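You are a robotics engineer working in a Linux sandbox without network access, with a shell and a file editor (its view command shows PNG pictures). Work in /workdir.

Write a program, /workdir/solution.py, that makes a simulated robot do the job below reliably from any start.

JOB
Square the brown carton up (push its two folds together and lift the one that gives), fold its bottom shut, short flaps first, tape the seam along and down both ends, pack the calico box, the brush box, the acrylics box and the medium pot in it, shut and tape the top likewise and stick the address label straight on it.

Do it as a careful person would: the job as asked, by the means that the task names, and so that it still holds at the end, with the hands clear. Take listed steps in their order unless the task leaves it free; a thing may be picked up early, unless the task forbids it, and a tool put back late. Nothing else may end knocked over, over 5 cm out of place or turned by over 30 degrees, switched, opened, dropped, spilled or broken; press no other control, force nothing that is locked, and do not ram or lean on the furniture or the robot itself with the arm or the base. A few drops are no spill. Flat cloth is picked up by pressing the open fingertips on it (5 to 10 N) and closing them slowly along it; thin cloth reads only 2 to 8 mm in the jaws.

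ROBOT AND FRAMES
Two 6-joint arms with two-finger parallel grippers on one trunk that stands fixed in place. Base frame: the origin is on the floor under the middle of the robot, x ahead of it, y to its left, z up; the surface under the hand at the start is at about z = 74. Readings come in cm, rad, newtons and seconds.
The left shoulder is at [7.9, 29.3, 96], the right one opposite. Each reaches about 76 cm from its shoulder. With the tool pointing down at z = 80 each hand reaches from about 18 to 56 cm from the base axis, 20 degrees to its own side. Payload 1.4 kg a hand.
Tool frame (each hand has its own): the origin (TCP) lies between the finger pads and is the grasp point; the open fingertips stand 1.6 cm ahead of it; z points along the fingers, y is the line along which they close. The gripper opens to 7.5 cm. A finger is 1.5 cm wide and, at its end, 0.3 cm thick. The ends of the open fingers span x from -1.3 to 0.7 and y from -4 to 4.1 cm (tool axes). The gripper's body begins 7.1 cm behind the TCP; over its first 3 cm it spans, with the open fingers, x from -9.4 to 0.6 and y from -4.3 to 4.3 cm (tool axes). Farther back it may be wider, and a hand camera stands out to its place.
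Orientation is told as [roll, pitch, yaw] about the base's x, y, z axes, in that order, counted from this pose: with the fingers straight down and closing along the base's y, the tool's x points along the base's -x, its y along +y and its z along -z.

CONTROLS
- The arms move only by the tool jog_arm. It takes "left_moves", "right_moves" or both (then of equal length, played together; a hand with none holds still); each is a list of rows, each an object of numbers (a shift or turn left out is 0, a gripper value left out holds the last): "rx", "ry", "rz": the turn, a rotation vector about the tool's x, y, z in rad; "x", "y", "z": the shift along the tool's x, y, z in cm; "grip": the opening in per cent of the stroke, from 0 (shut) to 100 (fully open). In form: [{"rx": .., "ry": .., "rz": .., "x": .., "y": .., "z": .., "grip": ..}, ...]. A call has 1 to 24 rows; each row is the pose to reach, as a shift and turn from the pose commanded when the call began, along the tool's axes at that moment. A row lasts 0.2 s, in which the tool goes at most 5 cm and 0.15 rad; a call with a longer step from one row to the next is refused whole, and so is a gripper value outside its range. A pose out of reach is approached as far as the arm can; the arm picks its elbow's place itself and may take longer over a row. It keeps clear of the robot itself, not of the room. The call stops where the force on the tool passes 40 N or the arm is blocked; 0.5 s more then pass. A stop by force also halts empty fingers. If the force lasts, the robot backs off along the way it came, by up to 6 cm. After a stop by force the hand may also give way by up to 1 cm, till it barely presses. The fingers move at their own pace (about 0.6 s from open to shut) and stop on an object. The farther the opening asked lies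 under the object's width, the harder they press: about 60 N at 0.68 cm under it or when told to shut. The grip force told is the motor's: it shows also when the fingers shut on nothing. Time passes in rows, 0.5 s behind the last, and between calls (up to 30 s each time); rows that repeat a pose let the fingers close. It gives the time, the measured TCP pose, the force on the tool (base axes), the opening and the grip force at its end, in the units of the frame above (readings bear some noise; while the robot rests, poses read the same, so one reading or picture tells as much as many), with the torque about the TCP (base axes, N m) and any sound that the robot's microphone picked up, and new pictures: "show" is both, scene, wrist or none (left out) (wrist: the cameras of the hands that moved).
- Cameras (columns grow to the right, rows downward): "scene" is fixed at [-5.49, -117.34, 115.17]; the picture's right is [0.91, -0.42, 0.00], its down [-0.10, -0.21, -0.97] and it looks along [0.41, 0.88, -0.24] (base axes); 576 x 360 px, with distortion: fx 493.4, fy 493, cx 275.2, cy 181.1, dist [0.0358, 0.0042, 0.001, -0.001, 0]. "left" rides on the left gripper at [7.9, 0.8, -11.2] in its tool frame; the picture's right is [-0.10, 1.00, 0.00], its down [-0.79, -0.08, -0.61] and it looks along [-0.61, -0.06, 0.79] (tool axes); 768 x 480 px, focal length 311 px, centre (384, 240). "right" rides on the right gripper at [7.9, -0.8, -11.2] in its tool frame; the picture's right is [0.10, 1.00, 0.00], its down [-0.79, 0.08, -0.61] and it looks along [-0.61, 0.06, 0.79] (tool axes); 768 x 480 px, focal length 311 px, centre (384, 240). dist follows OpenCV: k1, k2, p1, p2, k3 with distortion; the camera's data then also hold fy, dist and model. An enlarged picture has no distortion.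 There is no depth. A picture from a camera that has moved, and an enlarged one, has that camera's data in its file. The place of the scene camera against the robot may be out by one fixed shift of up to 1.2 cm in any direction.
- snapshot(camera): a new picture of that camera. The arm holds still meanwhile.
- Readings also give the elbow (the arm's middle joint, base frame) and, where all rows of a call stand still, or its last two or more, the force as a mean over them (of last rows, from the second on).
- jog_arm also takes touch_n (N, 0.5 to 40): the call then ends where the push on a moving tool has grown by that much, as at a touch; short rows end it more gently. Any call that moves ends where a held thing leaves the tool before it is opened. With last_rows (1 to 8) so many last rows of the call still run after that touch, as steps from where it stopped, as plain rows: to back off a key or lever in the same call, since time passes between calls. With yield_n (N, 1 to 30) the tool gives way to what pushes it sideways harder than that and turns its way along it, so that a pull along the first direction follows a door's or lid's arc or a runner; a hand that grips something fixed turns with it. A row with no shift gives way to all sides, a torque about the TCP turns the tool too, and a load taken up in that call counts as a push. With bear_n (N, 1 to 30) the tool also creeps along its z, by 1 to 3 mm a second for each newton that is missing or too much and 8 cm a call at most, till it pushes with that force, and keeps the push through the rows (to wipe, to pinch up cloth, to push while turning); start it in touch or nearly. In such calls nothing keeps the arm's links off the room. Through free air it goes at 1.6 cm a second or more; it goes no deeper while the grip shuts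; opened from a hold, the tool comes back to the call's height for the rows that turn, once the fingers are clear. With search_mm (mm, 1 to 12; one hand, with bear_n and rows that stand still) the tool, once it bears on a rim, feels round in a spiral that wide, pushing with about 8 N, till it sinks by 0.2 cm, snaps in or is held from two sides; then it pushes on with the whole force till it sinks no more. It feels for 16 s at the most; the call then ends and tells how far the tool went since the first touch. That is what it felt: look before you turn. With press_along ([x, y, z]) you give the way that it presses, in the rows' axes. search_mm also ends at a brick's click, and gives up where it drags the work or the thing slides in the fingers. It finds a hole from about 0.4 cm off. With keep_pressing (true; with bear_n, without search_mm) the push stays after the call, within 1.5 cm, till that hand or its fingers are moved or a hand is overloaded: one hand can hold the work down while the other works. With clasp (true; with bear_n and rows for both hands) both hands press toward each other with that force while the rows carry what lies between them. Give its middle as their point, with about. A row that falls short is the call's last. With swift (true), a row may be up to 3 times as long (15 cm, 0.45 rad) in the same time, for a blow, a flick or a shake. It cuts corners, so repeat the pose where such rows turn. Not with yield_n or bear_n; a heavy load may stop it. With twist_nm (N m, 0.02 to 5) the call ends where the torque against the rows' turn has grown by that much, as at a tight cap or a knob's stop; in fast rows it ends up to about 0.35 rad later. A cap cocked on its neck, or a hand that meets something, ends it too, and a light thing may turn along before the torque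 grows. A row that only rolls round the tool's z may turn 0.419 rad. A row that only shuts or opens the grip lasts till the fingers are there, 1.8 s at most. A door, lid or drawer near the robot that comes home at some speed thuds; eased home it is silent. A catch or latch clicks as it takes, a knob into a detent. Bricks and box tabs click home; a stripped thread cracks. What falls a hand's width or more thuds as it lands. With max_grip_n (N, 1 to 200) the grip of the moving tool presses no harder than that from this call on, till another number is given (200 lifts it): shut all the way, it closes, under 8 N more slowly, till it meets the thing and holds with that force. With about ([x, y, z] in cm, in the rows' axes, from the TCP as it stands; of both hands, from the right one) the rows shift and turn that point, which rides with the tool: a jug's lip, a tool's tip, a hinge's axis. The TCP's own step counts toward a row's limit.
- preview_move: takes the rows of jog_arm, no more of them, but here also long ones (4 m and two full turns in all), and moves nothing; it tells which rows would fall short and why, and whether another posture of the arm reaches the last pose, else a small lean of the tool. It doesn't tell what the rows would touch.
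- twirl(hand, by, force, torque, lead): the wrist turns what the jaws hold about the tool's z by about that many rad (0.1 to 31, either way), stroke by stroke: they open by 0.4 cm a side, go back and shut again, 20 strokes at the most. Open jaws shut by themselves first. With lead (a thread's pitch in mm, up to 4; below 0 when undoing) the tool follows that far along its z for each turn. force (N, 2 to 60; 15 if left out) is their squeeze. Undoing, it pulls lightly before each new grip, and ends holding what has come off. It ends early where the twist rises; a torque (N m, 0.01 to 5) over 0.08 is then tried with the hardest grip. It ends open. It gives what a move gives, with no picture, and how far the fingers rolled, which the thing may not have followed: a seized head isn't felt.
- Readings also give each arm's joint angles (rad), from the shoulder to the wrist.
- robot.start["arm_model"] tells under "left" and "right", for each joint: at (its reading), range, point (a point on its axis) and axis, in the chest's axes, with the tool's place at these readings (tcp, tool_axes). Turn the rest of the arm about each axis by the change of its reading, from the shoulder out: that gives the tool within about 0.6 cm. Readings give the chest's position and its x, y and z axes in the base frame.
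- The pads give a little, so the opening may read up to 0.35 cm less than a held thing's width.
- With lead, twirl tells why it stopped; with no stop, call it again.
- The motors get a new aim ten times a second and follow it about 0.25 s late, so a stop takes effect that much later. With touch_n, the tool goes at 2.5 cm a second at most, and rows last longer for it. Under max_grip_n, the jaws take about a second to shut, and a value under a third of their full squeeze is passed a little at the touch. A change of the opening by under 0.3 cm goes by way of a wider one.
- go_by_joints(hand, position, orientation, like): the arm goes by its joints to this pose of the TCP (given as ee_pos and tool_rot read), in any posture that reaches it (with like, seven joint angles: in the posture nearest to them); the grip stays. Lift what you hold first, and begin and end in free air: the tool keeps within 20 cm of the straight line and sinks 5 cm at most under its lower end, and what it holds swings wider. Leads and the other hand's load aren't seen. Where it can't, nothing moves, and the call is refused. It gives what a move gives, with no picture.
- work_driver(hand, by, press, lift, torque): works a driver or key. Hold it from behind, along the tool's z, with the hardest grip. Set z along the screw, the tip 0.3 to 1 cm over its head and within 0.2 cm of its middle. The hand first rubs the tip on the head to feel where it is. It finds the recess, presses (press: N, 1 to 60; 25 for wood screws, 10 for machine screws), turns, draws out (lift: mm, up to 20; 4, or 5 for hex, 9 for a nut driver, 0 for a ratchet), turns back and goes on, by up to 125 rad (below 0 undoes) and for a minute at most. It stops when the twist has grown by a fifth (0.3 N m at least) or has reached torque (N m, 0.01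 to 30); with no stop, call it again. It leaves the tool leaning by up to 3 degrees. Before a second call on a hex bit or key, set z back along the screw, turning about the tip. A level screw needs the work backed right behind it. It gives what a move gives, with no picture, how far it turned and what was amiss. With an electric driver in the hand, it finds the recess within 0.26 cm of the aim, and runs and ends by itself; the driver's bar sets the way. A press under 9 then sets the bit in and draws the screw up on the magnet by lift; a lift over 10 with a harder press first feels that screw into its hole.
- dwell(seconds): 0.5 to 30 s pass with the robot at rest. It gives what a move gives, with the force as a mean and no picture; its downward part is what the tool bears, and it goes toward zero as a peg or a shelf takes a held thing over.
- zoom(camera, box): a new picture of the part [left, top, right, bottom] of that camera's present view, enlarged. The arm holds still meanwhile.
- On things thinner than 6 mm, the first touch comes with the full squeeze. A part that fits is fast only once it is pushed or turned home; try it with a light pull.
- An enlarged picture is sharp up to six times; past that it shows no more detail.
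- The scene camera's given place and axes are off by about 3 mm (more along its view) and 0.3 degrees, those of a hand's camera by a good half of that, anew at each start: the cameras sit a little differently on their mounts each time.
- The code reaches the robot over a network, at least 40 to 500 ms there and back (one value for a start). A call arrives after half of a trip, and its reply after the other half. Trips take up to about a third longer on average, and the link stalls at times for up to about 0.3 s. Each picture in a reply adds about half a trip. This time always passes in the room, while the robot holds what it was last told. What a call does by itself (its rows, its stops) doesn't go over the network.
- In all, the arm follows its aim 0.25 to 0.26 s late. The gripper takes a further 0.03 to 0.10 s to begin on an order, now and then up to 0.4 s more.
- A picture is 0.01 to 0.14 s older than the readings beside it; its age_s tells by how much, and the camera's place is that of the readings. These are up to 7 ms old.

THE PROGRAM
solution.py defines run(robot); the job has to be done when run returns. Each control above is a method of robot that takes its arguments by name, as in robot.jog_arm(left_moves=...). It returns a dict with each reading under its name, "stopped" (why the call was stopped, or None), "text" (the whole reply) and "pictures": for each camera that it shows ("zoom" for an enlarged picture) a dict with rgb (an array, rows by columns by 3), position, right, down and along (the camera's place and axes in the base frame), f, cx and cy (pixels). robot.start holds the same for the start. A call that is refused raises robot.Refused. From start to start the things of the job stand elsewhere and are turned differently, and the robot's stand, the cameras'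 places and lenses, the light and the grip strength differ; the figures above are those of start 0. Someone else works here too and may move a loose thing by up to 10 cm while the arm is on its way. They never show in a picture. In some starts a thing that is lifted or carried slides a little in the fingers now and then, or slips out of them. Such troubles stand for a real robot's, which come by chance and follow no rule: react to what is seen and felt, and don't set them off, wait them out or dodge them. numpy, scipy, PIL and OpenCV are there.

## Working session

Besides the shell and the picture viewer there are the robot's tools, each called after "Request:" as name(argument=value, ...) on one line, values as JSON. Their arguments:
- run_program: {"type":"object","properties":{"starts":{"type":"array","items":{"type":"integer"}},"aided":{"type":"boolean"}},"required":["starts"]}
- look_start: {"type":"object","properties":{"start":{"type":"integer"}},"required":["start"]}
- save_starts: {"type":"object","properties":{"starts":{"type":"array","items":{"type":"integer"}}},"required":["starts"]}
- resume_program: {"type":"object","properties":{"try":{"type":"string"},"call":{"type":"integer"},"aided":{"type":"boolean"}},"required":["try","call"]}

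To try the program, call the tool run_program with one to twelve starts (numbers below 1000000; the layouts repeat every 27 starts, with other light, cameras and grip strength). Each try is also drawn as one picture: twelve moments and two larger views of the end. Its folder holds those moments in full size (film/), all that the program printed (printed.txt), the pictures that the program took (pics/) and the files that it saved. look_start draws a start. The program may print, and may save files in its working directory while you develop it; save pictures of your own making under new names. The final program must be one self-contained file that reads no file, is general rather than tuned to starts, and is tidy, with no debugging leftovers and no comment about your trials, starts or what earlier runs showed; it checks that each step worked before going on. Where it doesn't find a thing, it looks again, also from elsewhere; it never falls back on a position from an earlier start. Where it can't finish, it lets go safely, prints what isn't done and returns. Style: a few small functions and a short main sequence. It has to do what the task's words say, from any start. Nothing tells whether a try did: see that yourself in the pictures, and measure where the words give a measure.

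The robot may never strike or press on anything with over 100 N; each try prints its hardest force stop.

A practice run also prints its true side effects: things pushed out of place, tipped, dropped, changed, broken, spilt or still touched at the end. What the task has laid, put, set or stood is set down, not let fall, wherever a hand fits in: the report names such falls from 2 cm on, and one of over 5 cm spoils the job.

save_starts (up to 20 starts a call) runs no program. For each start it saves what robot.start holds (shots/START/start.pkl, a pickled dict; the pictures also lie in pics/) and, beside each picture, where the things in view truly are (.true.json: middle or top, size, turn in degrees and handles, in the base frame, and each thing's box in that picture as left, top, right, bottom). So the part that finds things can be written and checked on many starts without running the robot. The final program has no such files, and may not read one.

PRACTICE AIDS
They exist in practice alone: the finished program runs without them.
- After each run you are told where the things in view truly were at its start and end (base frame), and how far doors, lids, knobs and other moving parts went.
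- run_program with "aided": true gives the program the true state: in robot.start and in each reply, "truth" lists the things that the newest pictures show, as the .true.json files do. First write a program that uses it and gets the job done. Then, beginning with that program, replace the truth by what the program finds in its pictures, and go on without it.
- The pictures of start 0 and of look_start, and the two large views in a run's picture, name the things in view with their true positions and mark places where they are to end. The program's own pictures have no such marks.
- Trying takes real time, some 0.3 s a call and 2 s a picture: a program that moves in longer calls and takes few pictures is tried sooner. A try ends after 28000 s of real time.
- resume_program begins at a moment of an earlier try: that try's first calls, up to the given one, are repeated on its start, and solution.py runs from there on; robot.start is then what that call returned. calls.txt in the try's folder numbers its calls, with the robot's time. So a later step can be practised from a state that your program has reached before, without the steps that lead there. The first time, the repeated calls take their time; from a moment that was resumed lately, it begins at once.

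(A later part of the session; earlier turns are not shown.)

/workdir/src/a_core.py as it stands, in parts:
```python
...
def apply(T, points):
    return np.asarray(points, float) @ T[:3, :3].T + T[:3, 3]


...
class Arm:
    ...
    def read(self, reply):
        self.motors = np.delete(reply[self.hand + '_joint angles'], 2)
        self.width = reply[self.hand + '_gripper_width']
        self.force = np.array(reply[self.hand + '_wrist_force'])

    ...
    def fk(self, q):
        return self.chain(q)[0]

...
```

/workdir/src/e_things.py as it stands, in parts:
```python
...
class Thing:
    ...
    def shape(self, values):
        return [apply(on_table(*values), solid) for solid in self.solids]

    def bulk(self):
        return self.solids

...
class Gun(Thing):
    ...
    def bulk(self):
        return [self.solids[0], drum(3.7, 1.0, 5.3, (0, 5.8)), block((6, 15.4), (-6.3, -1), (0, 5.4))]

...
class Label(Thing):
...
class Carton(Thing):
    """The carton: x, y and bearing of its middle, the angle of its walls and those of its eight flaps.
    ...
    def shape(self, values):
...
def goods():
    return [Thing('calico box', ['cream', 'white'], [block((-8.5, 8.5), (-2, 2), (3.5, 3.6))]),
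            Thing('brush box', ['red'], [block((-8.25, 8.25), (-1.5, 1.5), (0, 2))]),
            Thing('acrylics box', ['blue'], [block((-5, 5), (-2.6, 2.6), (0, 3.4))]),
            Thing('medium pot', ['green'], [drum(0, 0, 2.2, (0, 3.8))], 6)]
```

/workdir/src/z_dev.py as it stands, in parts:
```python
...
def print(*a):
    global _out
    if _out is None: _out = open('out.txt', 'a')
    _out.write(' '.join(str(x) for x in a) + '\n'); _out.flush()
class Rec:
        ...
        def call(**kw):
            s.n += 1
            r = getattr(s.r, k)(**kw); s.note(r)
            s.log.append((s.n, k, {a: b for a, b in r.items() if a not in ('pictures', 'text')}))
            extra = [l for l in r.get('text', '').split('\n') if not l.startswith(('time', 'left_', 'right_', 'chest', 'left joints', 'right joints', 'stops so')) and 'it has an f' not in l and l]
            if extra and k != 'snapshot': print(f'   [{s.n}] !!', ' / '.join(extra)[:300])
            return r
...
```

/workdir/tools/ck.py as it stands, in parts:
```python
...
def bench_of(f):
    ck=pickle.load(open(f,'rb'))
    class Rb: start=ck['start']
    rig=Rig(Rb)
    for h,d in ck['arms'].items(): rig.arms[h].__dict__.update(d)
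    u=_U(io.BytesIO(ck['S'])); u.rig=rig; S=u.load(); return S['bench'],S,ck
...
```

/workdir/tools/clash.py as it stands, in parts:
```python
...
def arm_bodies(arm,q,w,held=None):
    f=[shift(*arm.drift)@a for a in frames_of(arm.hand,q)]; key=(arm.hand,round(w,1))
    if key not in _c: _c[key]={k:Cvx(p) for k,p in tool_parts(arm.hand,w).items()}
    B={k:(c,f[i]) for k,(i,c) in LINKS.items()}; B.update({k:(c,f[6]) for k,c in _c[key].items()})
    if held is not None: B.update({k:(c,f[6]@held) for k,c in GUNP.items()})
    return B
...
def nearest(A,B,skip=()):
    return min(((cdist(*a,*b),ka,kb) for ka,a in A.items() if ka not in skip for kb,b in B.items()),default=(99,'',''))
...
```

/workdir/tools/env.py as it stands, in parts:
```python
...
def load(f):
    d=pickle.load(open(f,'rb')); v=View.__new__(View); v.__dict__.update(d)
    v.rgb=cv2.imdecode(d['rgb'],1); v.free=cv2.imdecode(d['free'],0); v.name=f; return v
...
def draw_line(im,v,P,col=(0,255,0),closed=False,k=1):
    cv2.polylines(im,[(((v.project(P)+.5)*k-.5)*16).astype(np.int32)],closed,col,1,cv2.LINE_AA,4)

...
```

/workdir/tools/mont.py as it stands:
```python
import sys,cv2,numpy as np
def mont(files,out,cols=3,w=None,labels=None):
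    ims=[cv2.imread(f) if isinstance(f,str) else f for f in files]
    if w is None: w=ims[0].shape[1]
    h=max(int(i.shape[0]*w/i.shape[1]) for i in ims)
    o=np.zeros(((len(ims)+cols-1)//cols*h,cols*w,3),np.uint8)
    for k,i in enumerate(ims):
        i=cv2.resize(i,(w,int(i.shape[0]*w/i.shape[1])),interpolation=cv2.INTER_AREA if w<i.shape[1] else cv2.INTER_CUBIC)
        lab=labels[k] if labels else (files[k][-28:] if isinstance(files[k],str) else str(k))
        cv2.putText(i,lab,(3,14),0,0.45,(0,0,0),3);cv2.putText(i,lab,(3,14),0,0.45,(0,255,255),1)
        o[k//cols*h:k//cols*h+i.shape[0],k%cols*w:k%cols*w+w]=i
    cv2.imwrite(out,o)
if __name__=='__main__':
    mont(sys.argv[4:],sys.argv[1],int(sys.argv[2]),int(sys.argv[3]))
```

View /workdir/tmp/a.png

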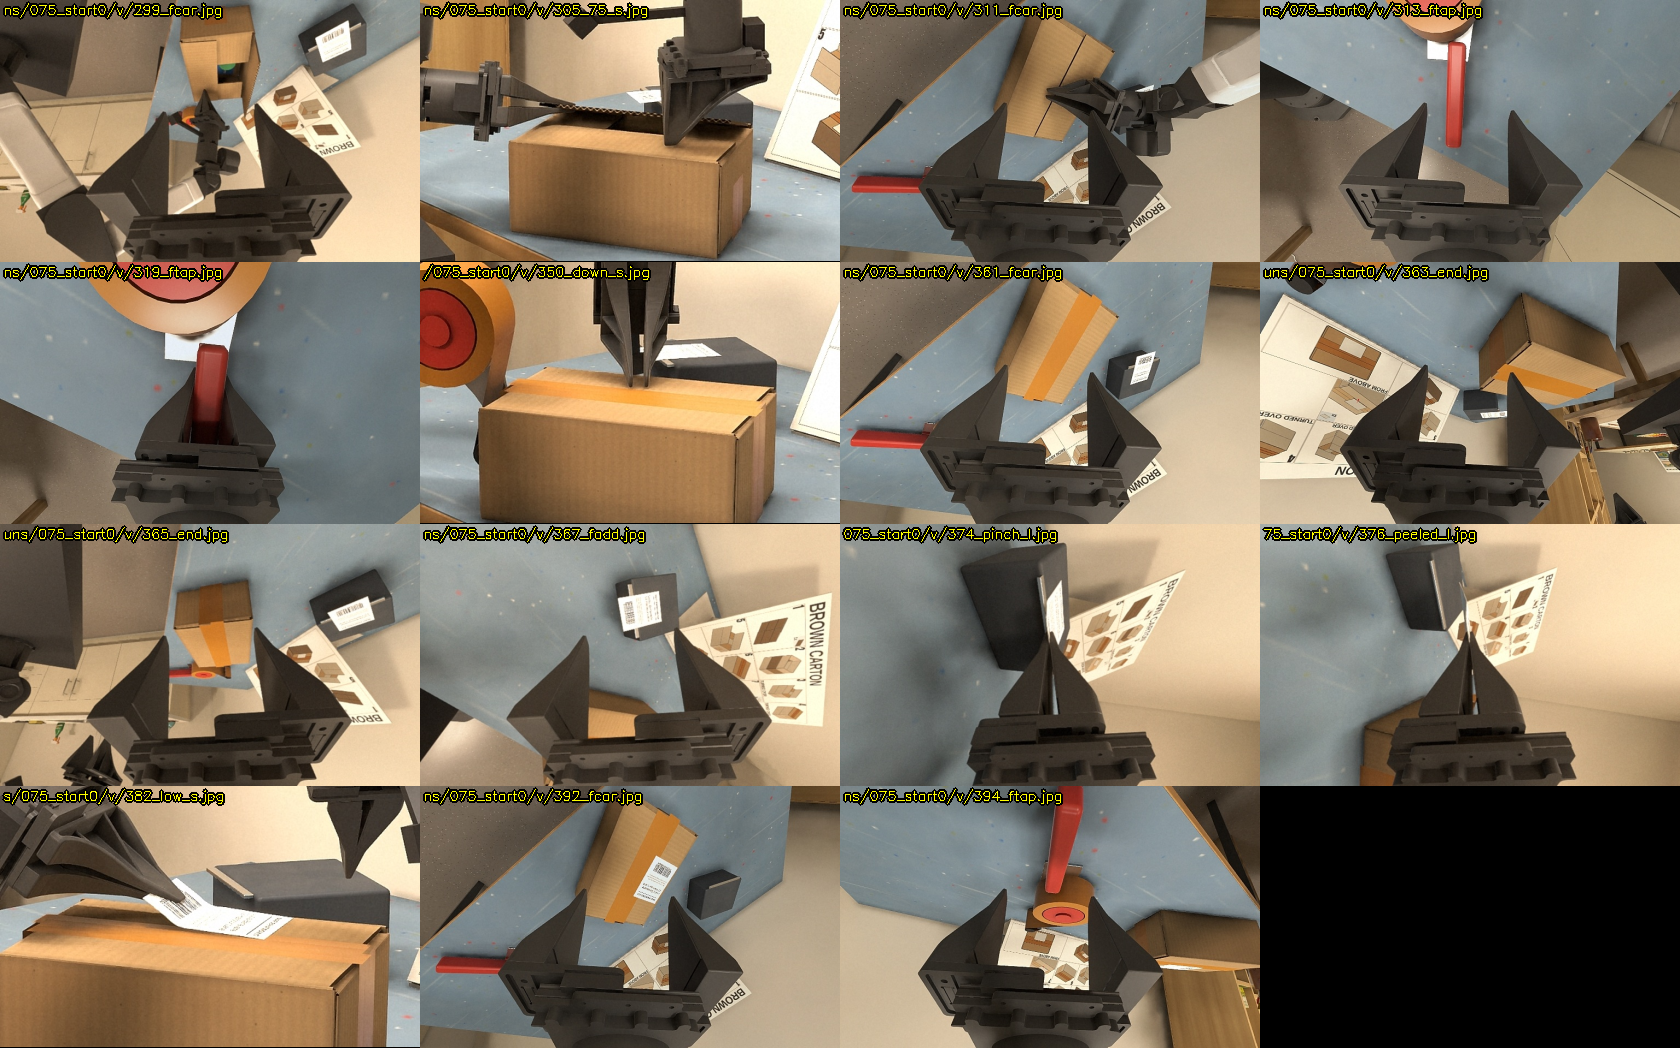

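View /workdir/runs/075_start0/film.png

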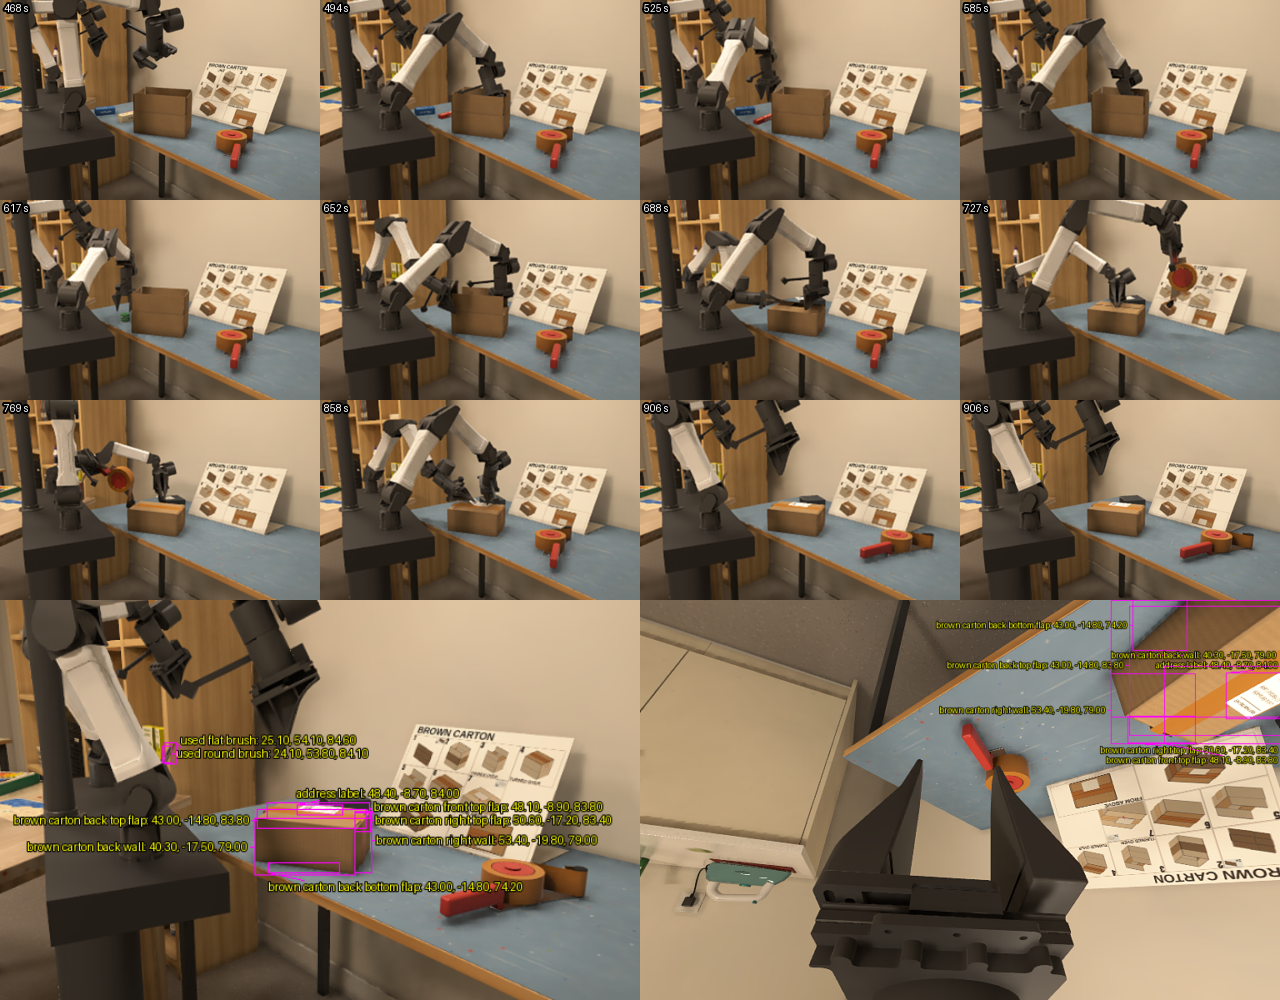

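```bash
cd /workdir && cat tools/body.py tools/clash.py; ls runs/075_start0/film
```

```text
# boxes (frame index, lo, hi) of the arm; frames: 0 J1,1 upper,2 fore,3 J4,4 J5,5 J6,6 tool
def frames_of(hand,q):
    s=1 if hand=='right' else -1; d=np.degrees(q)
    links=[shift(6,-30*s,96)@turn('z',s*d[0]),shift(2)@turn('y',d[1]),shift(z=26.4)@turn('y',d[2]),shift(-6,0,24.5)@turn('y',d[3]),shift(z=7.4)@turn('x',s*(d[4]-90)),turn('z',s*d[5]),shift(4.4,0,16.63)]
    return list(itertools.accumulate(links,np.matmul))
def corners(lo,hi): return np.array([[a,b,c] for a in(lo[0],hi[0]) for b in(lo[1],hi[1]) for c in(lo[2],hi[2])],float)
def cyl(axis,c,r,a,b):
    o=[]
    for t in np.arange(10)*np.pi/5:
        for e in(a,b):
            p=np.array(c,float); p[axis]=e; p[(axis+1)%3]+=r*np.cos(t); p[(axis+2)%3]+=r*np.sin(t); o.append(p)
    return np.array(o)
def tool_parts(hand,w):
    s=1 if hand=='left' else -1; h=w/2
    tipp=np.r_[corners((-1.0,h,1.7),(0.6,h+.3,1.7)),corners((-2.9,h,-2),(0.6,h+.8,-2))]
    base=np.r_[corners((-2.9,h,-2),(0.6,h+.8,-2)),corners((-9.2,h,-7.1),(0.6,h+2.1,-6.3))]
    return dict(tipA=tipp,tipB=tipp*[1,-1,1],finA=base,finB=base*[1,-1,1],body=corners((-9.4,-4.4,-10),(0.6,4.4,-7.1)),motor=cyl(2,(-4.4,0,0),2.95,-19.5,-10),
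      cam=corners((7.1,0.8*s-1.1,-12.9),(9.6,0.8*s+1.1,-10.4)),stalk=corners((-2,0.4*s-.8,-12),(8,0.4*s+.8,-11)))
def parts(hand,q,w):
    f=frames_of(hand,q)
    P=dict(upper=apply(f[1],corners((-3.2,-4,-3),(3.2,4,29.5))),fore=apply(f[2],corners((-8.6,-2.8,2),(-3.4,2.8,22))),elbow=apply(f[2],corners((-8.6,-4,-3),(3,4,6))),
      j4=apply(f[3],cyl(1,(0,0,0),3.1,-3.6,3.6)),j5=apply(f[3],cyl(0,(0,0,7.4),3.1,-9,-3)),br=apply(f[3],corners((-7,-3.5,-1),(0,3.5,5))))
    P.update({k:apply(f[6],v) for k,v in tool_parts(hand,w).items()}); return P
def draw_parts(im,v,P,col=(0,255,0)):
    for p in P.values(): cv2.polylines(im,[cv2.convexHull(v.project(p).astype(np.int32))],True,col,1,cv2.LINE_AA)
from scipy.spatial import ConvexHull
class Cvx:
    def __init__(s,P,step=1.2):
        P=np.array(P,float); h=ConvexHull(P); s.eq=np.unique(h.equations.round(4),axis=0); pts=[P[h.vertices]]
        E={}
        for f,e in zip(h.simplices,h.equations):
            for a,b in((0,1),(1,2),(0,2)): E.setdefault(tuple(sorted((f[a],f[b]))),[]).append(e)
        for (a,b),e in E.items():
            if len(e)==2 and abs(e[0][:3]@e[1][:3])>0.999: continue
            n=int(np.linalg.norm(P[a]-P[b])/step); pts.append(np.linspace(P[a],P[b],n+2)[1:-1])
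        s.pts=np.concatenate(pts); s.c=P.mean(0); s.r=np.linalg.norm(P-s.c,axis=1).max(); s.P=P
def cdist(A,TA,B,TB,cut=4):
    D=inv(TB)@TA
    d=np.linalg.norm(apply(D,A.c)-B.c)-A.r-B.r
    if d>cut: return d
    return min((apply(D,A.pts)@B.eq[:,:3].T+B.eq[:,3]).max(1).min(),(apply(inv(D),B.pts)@A.eq[:,:3].T+A.eq[:,3]).max(1).min())
_c={}
LINKS=dict(upper=(1,corners((-3.2,-4,-3),(3.2,4,29.5))),fore=(2,corners((-8.6,-2.8,2),(-3.4,2.8,22))),elbow=(2,corners((-8.6,-4,-3),(3,4,6))),j4=(3,cyl(1,(0,0,0),3.1,-3.6,3.6)),j5=(3,cyl(0,(0,0,7.4),3.1,-9,-3)),br=(3,corners((-7,-3.5,-1),(0,3.5,5))))
LINKS={k:(i,Cvx(p)) for k,(i,p) in LINKS.items()}
GUNP={k:Cvx(p) for k,p in dict(ghandle=corners((-15.35,-2.8,1),(-3.4,-.6,4.8)),groll=cyl(2,(3.7,1,0),5.3,0,5.8),groller=cyl(2,(14.15,-5.05,0),1.2,0.2,5.3),gplate=np.array([[x,y,z] for x,y in((-3.8,2.8),(-3.8,-2.4),(14,-5.4),(12.5,-2.3)) for z in(0,.3)])).items()}
def arm_bodies(arm,q,w,held=None):
    f=[shift(*arm.drift)@a for a in frames_of(arm.hand,q)]; key=(arm.hand,round(w,1))
    if key not in _c: _c[key]={k:Cvx(p) for k,p in tool_parts(arm.hand,w).items()}
    B={k:(c,f[i]) for k,(i,c) in LINKS.items()}; B.update({k:(c,f[6]) for k,c in _c[key].items()})
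    if held is not None: B.update({k:(c,f[6]@held) for k,c in GUNP.items()})
    return B
TRUNK={'trunk':(Cvx(cyl(2,(0,0,0),6,60,135)),np.eye(4)),'beam':(Cvx(corners((-4,-36,80),(11,36,90))),np.eye(4))}
def nearest(A,B,skip=()):
    return min(((cdist(*a,*b),ka,kb) for ka,a in A.items() if ka not in skip for kb,b in B.items()),default=(99,'',''))
def lowest(A,skip=()): return min((apply(T,c.P)[:,2].min()-74,k,'table') for k,(c,T) in A.items() if k not in skip)
_W={}
def carton_bodies(K,up=(0,0),down=(0,0)):
    # K: centre of the walls, x along the length, z toward 'up' flaps; (short,long) angles
    B={}
    for n,a,half,wid in(('far',0,11.35,7.5),('lft',90,7.85,11),('near',180,11.35,7.5),('rgt',270,7.85,11)):
        if wid not in _W: _W[wid]=Cvx(corners((-.35,-wid,-4.8),(0,wid,4.8))),Cvx(corners((-.35,-wid+.3,0),(0,wid-.3,7.3)))
        T=K@turn('z',a)@shift(half); B['w'+n]=(_W[wid][0],T)
        B['u'+n]=(_W[wid][1],T@shift(z=4.8)@turn('y',-up[wid>8])); B['d'+n]=(_W[wid][1],T@turn('x',180)@shift(z=4.8)@turn('y',-down[wid>8]))
    return B
def truth_bodies(T):
    return {k:(Cvx(corners(-np.array(t['size'])/2-1e-2,np.array(t['size'])/2)),shift(*t['centre'])@turn('z',t['yaw'])) for k,t in T.items() if k in('calico box','brush box','acrylics box','medium pot','label feeder','address label')}
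00_468s.png
01_494s.png
02_525s.png
03_585s.png
04_617s.png
05_652s.png
06_688s.png
07_727s.png
08_769s.png
09_858s.png
10_906s.png
11_906s.png
```

```bash
cd /workdir && cat > tools/at.py <<'E'
# python3 tools/at.py rundir ck call... : clearances at logged calls
exec(open('/workdir/tools/env.py').read())
for f in('ck','body','clash'): exec(open(f'/workdir/tools/{f}.py').read())
d=sys.argv[1]; b,S,ck=bench_of(sys.argv[2]); L={n:r for n,k,r in pickle.load(open(d+'/log.pkl','rb'))}
E={}
for th in b.things:
    for i,s in enumerate(th.shape(th.values) if th.name=='carton' else [apply(th.pose,np.r_[s,s*[1,1,0]]) for s in th.bulk()]): E[th.name[:5]+str(i)]=(Cvx(s),np.eye(4))
for n in map(int,sys.argv[3:]):
    r=L[n]; B={}
    for h,a in b.rig.arms.items():
        a.read(r); q=a.motors+a.offset; B[h]=arm_bodies(a,q,a.width); T=a.fk(q)
        own=nearest({k:v for k,v in B[h].items() if k in('cam','stalk','body','finA','finB','tipA','tipB')},{k:v for k,v in B[h].items() if k in('upper','fore','elbow')})
        f=lambda t:f'{t[0]:.1f} {t[1]}-{t[2]}'
        print(n,h,'q',q,'p',T[:3,3],'z',T[:3,2],'x',T[:3,0],'| env',f(nearest(B[h],E)),'trunk',f(nearest(B[h],TRUNK,('upper',))),'own',f(own))
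    print('   LR',f(nearest(B['left'],B['right'])))
E
python3 tools/at.py runs/074_start0 runs/074_start0/ck_pack.pkl 266 267 268; python3 tools/at.py runs/075_start0 runs/074_start0/ck_pack.pkl 288; grep -l "leant" runs/*/out.txt | head -20; grep -h "leant" runs/*/out.txt | cut -c1-150 | sed 's/.*!!//' | sort | uniq -c | sort -rn | head
```

```text
266 left q [0.71 0.69 1.71 0.67 1.74 1.22] p [35.48  3.19 77.8 ] z [ 0.16  0.08 -0.98] x [-0.86 -0.48 -0.18] | env 1.0 j5-carto4 trunk 9.8 cam-beam own 8.8 stalk-fore
266 right q [-0.47 -0.35  1.85  1.18  1.53 -0.03] p [ 26.19 -40.96 105.14] z [ 0.41 -0.16 -0.9 ] x [-0.81  0.38 -0.44] | env 12.8 finA-carto10 trunk 6.3 fore-beam own 4.4 cam-fore
   LR 20.0 upper-upper
267 left q [0.71 0.7  1.72 0.66 1.74 1.22] p [35.67  3.13 77.52] z [ 0.16  0.08 -0.98] x [-0.85 -0.49 -0.18] | env 0.8 j5-carto4 trunk 9.8 cam-beam own 8.9 stalk-fore
267 right q [-0.47 -0.35  1.85  1.18  1.53 -0.03] p [ 26.16 -40.95 105.08] z [ 0.41 -0.16 -0.9 ] x [-0.81  0.38 -0.44] | env 12.7 finA-carto10 trunk 6.3 fore-beam own 4.4 cam-fore
   LR 20.0 upper-upper
268 left q [0.71 0.72 1.73 0.61 1.74 1.22] p [35.73  3.02 76.25] z [ 0.17  0.08 -0.98] x [-0.85 -0.49 -0.19] | env -0.4 j5-carto4 trunk 9.5 cam-beam own 9.1 body-fore
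268 right q [-0.47 -0.35  1.85  1.18  1.53 -0.03] p [ 26.13 -40.98 105.12] z [ 0.41 -0.17 -0.9 ] x [-0.81  0.38 -0.44] | env 12.8 finA-carto10 trunk 6.3 fore-beam own 4.4 cam-fore
   LR 19.9 upper-upper
288 left q [ 1.17  0.24  2.26 -0.33  1.99  0.27] p [28.42 -8.84 89.18] z [ 0.66 -0.54 -0.51] x [-0.4   0.32 -0.86] | env 2.8 tipA-carto7 trunk 4.2 cam-beam own 9.6 body-fore
288 right q [0.04 0.98 0.6  1.41 1.47 0.33] p [ 52.71 -25.48  92.64] z [ 0.15  0.11 -0.98] x [-0.95  0.29 -0.12] | env 1.0 tipA-carto1 trunk 5.0 fore-trunk own 6.2 finB-fore
   LR 4.2 tipB-upper
runs/021_start22/out.txt
runs/022_start22/out.txt
runs/069_start0/out.txt
runs/070_start0/out.txt
runs/074_start0/out.txt
      3  the left forearm leant on something, up to 5 N
      1  the right wrist leant on something, up to 36 N / stopped in row 3 (left hand): the force on the tool passed its limit at 40 N (the readings
      1  the right wrist leant on something, up to 28 N
      1  the right wrist leant on something, up to 27 N
      1  the right wrist leant on something, up to 20 N
      1  the right wrist leant on something, up to 16 N
      1  the left forearm leant on something, up to 6 N
      1  the left forearm leant on something, up to 4 N
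      1  right hand out of reach, approached as far as the arm can: row 16 (row 16: joint 4 at its end (1 is at the shoulder); short by 0.7 cm and 0
      1  right hand out of reach, approached as far as the arm can: row 12 (row 12: the arm would meet the other arm; short by 0.7 cm and 0.035 rad)
```

```bash
cd /workdir && for r in 063 067 072; do echo "## $r"; cut -c1-150 runs/${r}_start0/out.txt; done; grep -h "robot's body" runs/*/out.txt | cut -c1-170 | head; grep -l "robot's body" runs/*/out.txt
```

```text
## 063
[67] clasp l d.5,-.2,.4 F-2,6,0 r d.7,-.3,.3 F0,-8,2 | C47.9,-15.4,74.2 y-81 t0 W92
[69] down l d-.1,.0,.0 F-5,5,2 r d.2,.4,.2 F4,-5,0 | C41.4,-21.1,86.4 y-42 t90 W90 F 0 ? 0 0
[73] find carton  s0.91 46.1,-15.3,-42.3,90.9 1,1,2,-0 err -.4,.1,0,.7 90 F 0 0 0 0
== checkpoint stand at call 73, 178 s, real 30
[75] find tape g  s0.93 66.2,-48.4,2.7  err .1,.1,-.3 
== checkpoint ready at call 83, 197 s, real 47
[86] short l d.6,.8,.8 F-4,3,11 r d5.4,-1.7,3.7 F1,-6,10 | C42.3,-17.5,86.9 y-41 t94 W88 F 47 6 87 18
[89] roll l d.9,.2,5.3 F-6,6,15 r d7.2,-1.7,3.5 F9,-3,8 | C43.5,-18.3,88.7 y-37 t101 W87 F 56 9 91 20
[93] off | C37.3,-15.3,87.8 y-51 t96 W90 F 40 0 54 17
[96] find carton FAILED s0.21 46.1,-15.3,-42.3,90.9 80,0,80,30 err 2.9,-5.0,13.6,0.8 90 F 39 1 53 16
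[98] find carton FAILED s0.20 46.1,-15.3,-42.3,90.9 80,0,80,30 err 2.9,-5.0,13.6,0.8 90 F 39 1 53 16
[100] find carton FAILED s0.14 46.1,-15.3,-42.3,90.9 80,0,80,30 err 2.9,-5.0,13.6,0.8 90 F 39 1 53 16
EXC Unfinished('the carton is not to be found') experiment:1530 > steps:1529 > <lambda>:1523 > fold_shut:1199 > locate:870
end 100 calls 243 s real 109 cpu 4
## 067
[87] short l d-.2,.4,-.3 F0,0,-6 r d1.2,.4,-.4 F-2,-0,-3 | C-.3,.4 y-1 t90 W88 F 66 0 96 -0
[89] far l d-.2,.4,-.3 F-0,0,-6 r d-.7,.1,.3 F2,0,-6 | C-.4,.4 y-1 t90 W89 F 94 0 96 -0
[91] shut l d-.4,.4,-.5 F-0,0,-5 | C-.4,.3 y-1 t90 W89 F 95 0 104 0
[93] roll l d.4,1.5,1.9 F2,-2,-3 r d.2,2.5,.6 F1,-2,-5 | C.4,2.9 y-3 t97 W92 F 96 -0 143 65
[95] r off | C.8,3.0 y-3 t99 W92 F 96 -0 142 65
[96] back l d.3,-.4,.8 F-1,1,0 | C.9,.0 y-2 t90 W87 F 80 -0 98 30
[97] off | C.8,.2 y-3 t90 W87 F 80 -0 98 30
[99] find carton  s0.93 46.6,-15.5,-45.2,87.5 81,1,89,29 err -.2,.1,.5,.1 87 F 80 -0 98 30
[103] bar r d-1.0,.3,0 F0,-3,-7 | C.3,.1 y-0 t90 W88 F 90 -2 90 90
[107] find carton  s0.93 45.7,-16.0,-44.8,87.2 86,-0,92,46 err -.2,.2,.4,-.2 87 F 85 -2 89 48
[109] first r d-.3,.3,-.1 F0,-1,-9 | C.4,-.2 y1 t90 W87 F 90 -1 90 90
[111] pinch 0.3 l d.2,-.3,-.5 F-3,0,2 | C.3,0 y0 t90 W88 F 90 1 90 90
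[112] 75 l d.0,.5,-.2 F-3,-1,1 r d-.4,.5,-.1 F0,-2,-8 | C.3,-.1 y0 t90 W88 F 90 74 90 90
[115] pre | C.3,-.1 y0 t90 W88 F 90 39 90 90
[116] 90 l d.3,-.3,.3 F1,0,-7 r d-.4,.6,-.2 F0,-2,-8 | C.3,-.1 y0 t90 W88 F 90 88 90 90
[117] held l d.3,-.3,.4 F1,0,-7 | C.3,-.1 y0 t90 W88 F 90 88 90 90
[120] find carton  s0.77 45.7,-16.2,-43.8,87.2 86,90,96,91 err -.2,.0,.7,-.3 88 F 90 88 90 90
== checkpoint fold at call 120, 296 s, real 133
[122] find tape g  s0.78 58.2,-47.7,42.3  err -.2,.2,-.7 
[128] find tape g  s0.77 58.6,-47.7,42.2  err -.2,.4,1.2 
   [131] !! heard: rip, snap
[132] (14.5, -5, 10) r d-1.2,.2,-.1 F1,1,-2 | C-.5,.0 y-1 t90 W92 F 90 88 90 90
   [136] !! heard: rip, rip
[136] (12.6, -0.8, 5, -5) r d-.2,.0,.1 F-4,1,-2 | C-.8,-.1 y-1 t90 W92 F 90 88 90 90
   [137] !! heard: rip
[137] (8.5, 1.2, 15, -2, -7) r d2.5,-.4,.2 F-2,0,-7 | C-.8,-.1 y-1 t90 W92 F 90 88 90 90
[139] aside l d.0,-.3,.1 F1,0,-9 | C-2.3,1.8 y-6 t90 W92 F 90 90 90 90
   [140] !! heard: rip, snap
[141] (-8, 1.2, 42, -0.5, -7) r d1.1,-.8,.5 F-1,-1,-4 | C-2.3,1.8 y-6 t90 W92 F 90 90 90 90
[142] (-10.0, 1.2, 47, -0.5, -6) r d.9,-.9,.5 F-1,0,-4 | C-2.3,1.8 y-6 t90 W92 F 90 90 90 90
[143] (-10.7, 1.2, 47, -0.5, -6) r d1.2,-1.1,.5 F-1,0,-4 | C-2.3,1.8 y-6 t90 W92 F 90 90 90 90
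[144] (-11.4, 1.2, 47, -0.5, -6) r d.7,-.8,.5 F-0,1,-5 | C-2.3,1.8 y-6 t90 W92 F 90 90 90 90
[145] (-12.1, 1.2, 47, -0.5, -6) r d.6,-.8,.5 F0,1,-5 | C-2.3,1.8 y-6 t90 W92 F 90 90 90 90
[146] (-12.8, 1.2, 47, -0.5, -6) r d.6,-.8,.6 F0,1,-5 | C-2.3,1.8 y-6 t90 W92 F 90 90 90 90
[147] (-13.5, 1.2, 47, -0.5, -6) r d.7,-.8,.6 F-0,1,-5 | C-2.3,1.8 y-6 t90 W92 F 90 90 90 90
[148] (-14.2, 1.2, 47, -0.5, -6) r d-1.5,-1.3,-2.1 F1,2,-2 | C-2.3,1.8 y-6 t90 W92 F 90 90 90 90
   [149] !! heard: rip
[149] (-12.6, -5, 50, 6) r d3.5,-.4,5.6 F5,0,-5 | C3.5,.5 y8 t90 W92 F 90 90 90 90
[151] (-15, -5, 30) r d.1,-.8,.1 F0,0,1 | C3.5,.5 y8 t90 W92 F 90 90 90 90
   [152] !! heard: snap
[154] (25, 4, 10) r d.5,-1.0,-.5 F0,1,-2 | t90 W92 F 90 90 90 90
[157] laid r d.1,.1,-.1 F-0,-1,-0 | t90 W92 F 90 ? ? 90
[161] find carton  s0.87 44.0,-15.4,-45.8,89.8 84,91,97,92 err .0,.0,.3,-2.6 92 F 90 90 90 90
== checkpoint tape at call 161, 388 s, real 300
end 161 calls 388 s real 300 cpu 5
## 072
[174] clasp l d.3,0,.1 F4,0,0 r d.2,-.6,-.6 F-6,-0,-0 | C.4,.1 y-0 W87 F 90 90 90 90
[176] down l d-.2,-.4,-.1 F10,-1,-2 r d-.2,.5,1.8 F-4,-1,-2 | C-.2,.7 y3 t180  W87
[180] find carton  s0.95 46.8,-14.5,-39.1,92.4  err -.2,.3,.6,5.0 
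[184] clasp l d.1,.4,-.1 F5,-0,0 r d.1,-.2,-.5 F-6,-1,0 | C.3,-.2 y-2 t180  
[186] down l d.0,.1,-.4 F8,-1,-1 r d.1,-.4,.4 F-4,0,-1 | C.0,.5 y-1 W87 F -0 1 0 2
[190] find carton  s0.91 46.7,-15.0,-43.2,92.9 3,3,2,2 err -.3,.2,.4,5.5 87 F -0 1 0 2
== checkpoint over at call 190, 468 s, real 41
EXC Unfinished('the calico box cannot be moved to a free place') experiment:1636 > steps:1635 > <lambda>:1629 > pack_goods:1412 > pack:1398 > carry:97
end 190 calls 468 s real 49 cpu 10
   [288] !! left hand out of reach, approached as far as the arm can: row 22 (row 22: the arm would meet the robot's body; short by 0.3 cm and 0.0 rad)
runs/075_start0/out.txt
```

```bash
cd /workdir && cat > tools/t_one.py <<'E'
exec(open('/workdir/tools/env.py').read())
ims=[]
for f in sys.argv[1:]:
    v=load(f); name,vals,st,ok=v.info; th={t.name:t for t in goods()+[Gun(),Label(),Carton()]}[name]; th.values=vals
    if st and isinstance(st,str): th.stance=st
    im=v.rgb[:,:,::-1].copy(); im[v.free==0]//=2
    for s in th.shape(vals):
        n=len(s)//2; draw_line(im,v,s[:n],closed=True); draw_line(im,v,s[n:],closed=True)
    g=f'/workdir/tmp/o{len(ims)}.png'; cv2.imwrite(g,im); ims.append(g)
os.system(f'python3 /workdir/tools/mont.py /workdir/tmp/a.png {min(len(ims),3)} 560 '+' '.join(ims))
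E
python3 tools/t_one.py runs/074_start0/v/{220,209,226,199,250,279}_f*.pkl
```

```text
(no output)
```

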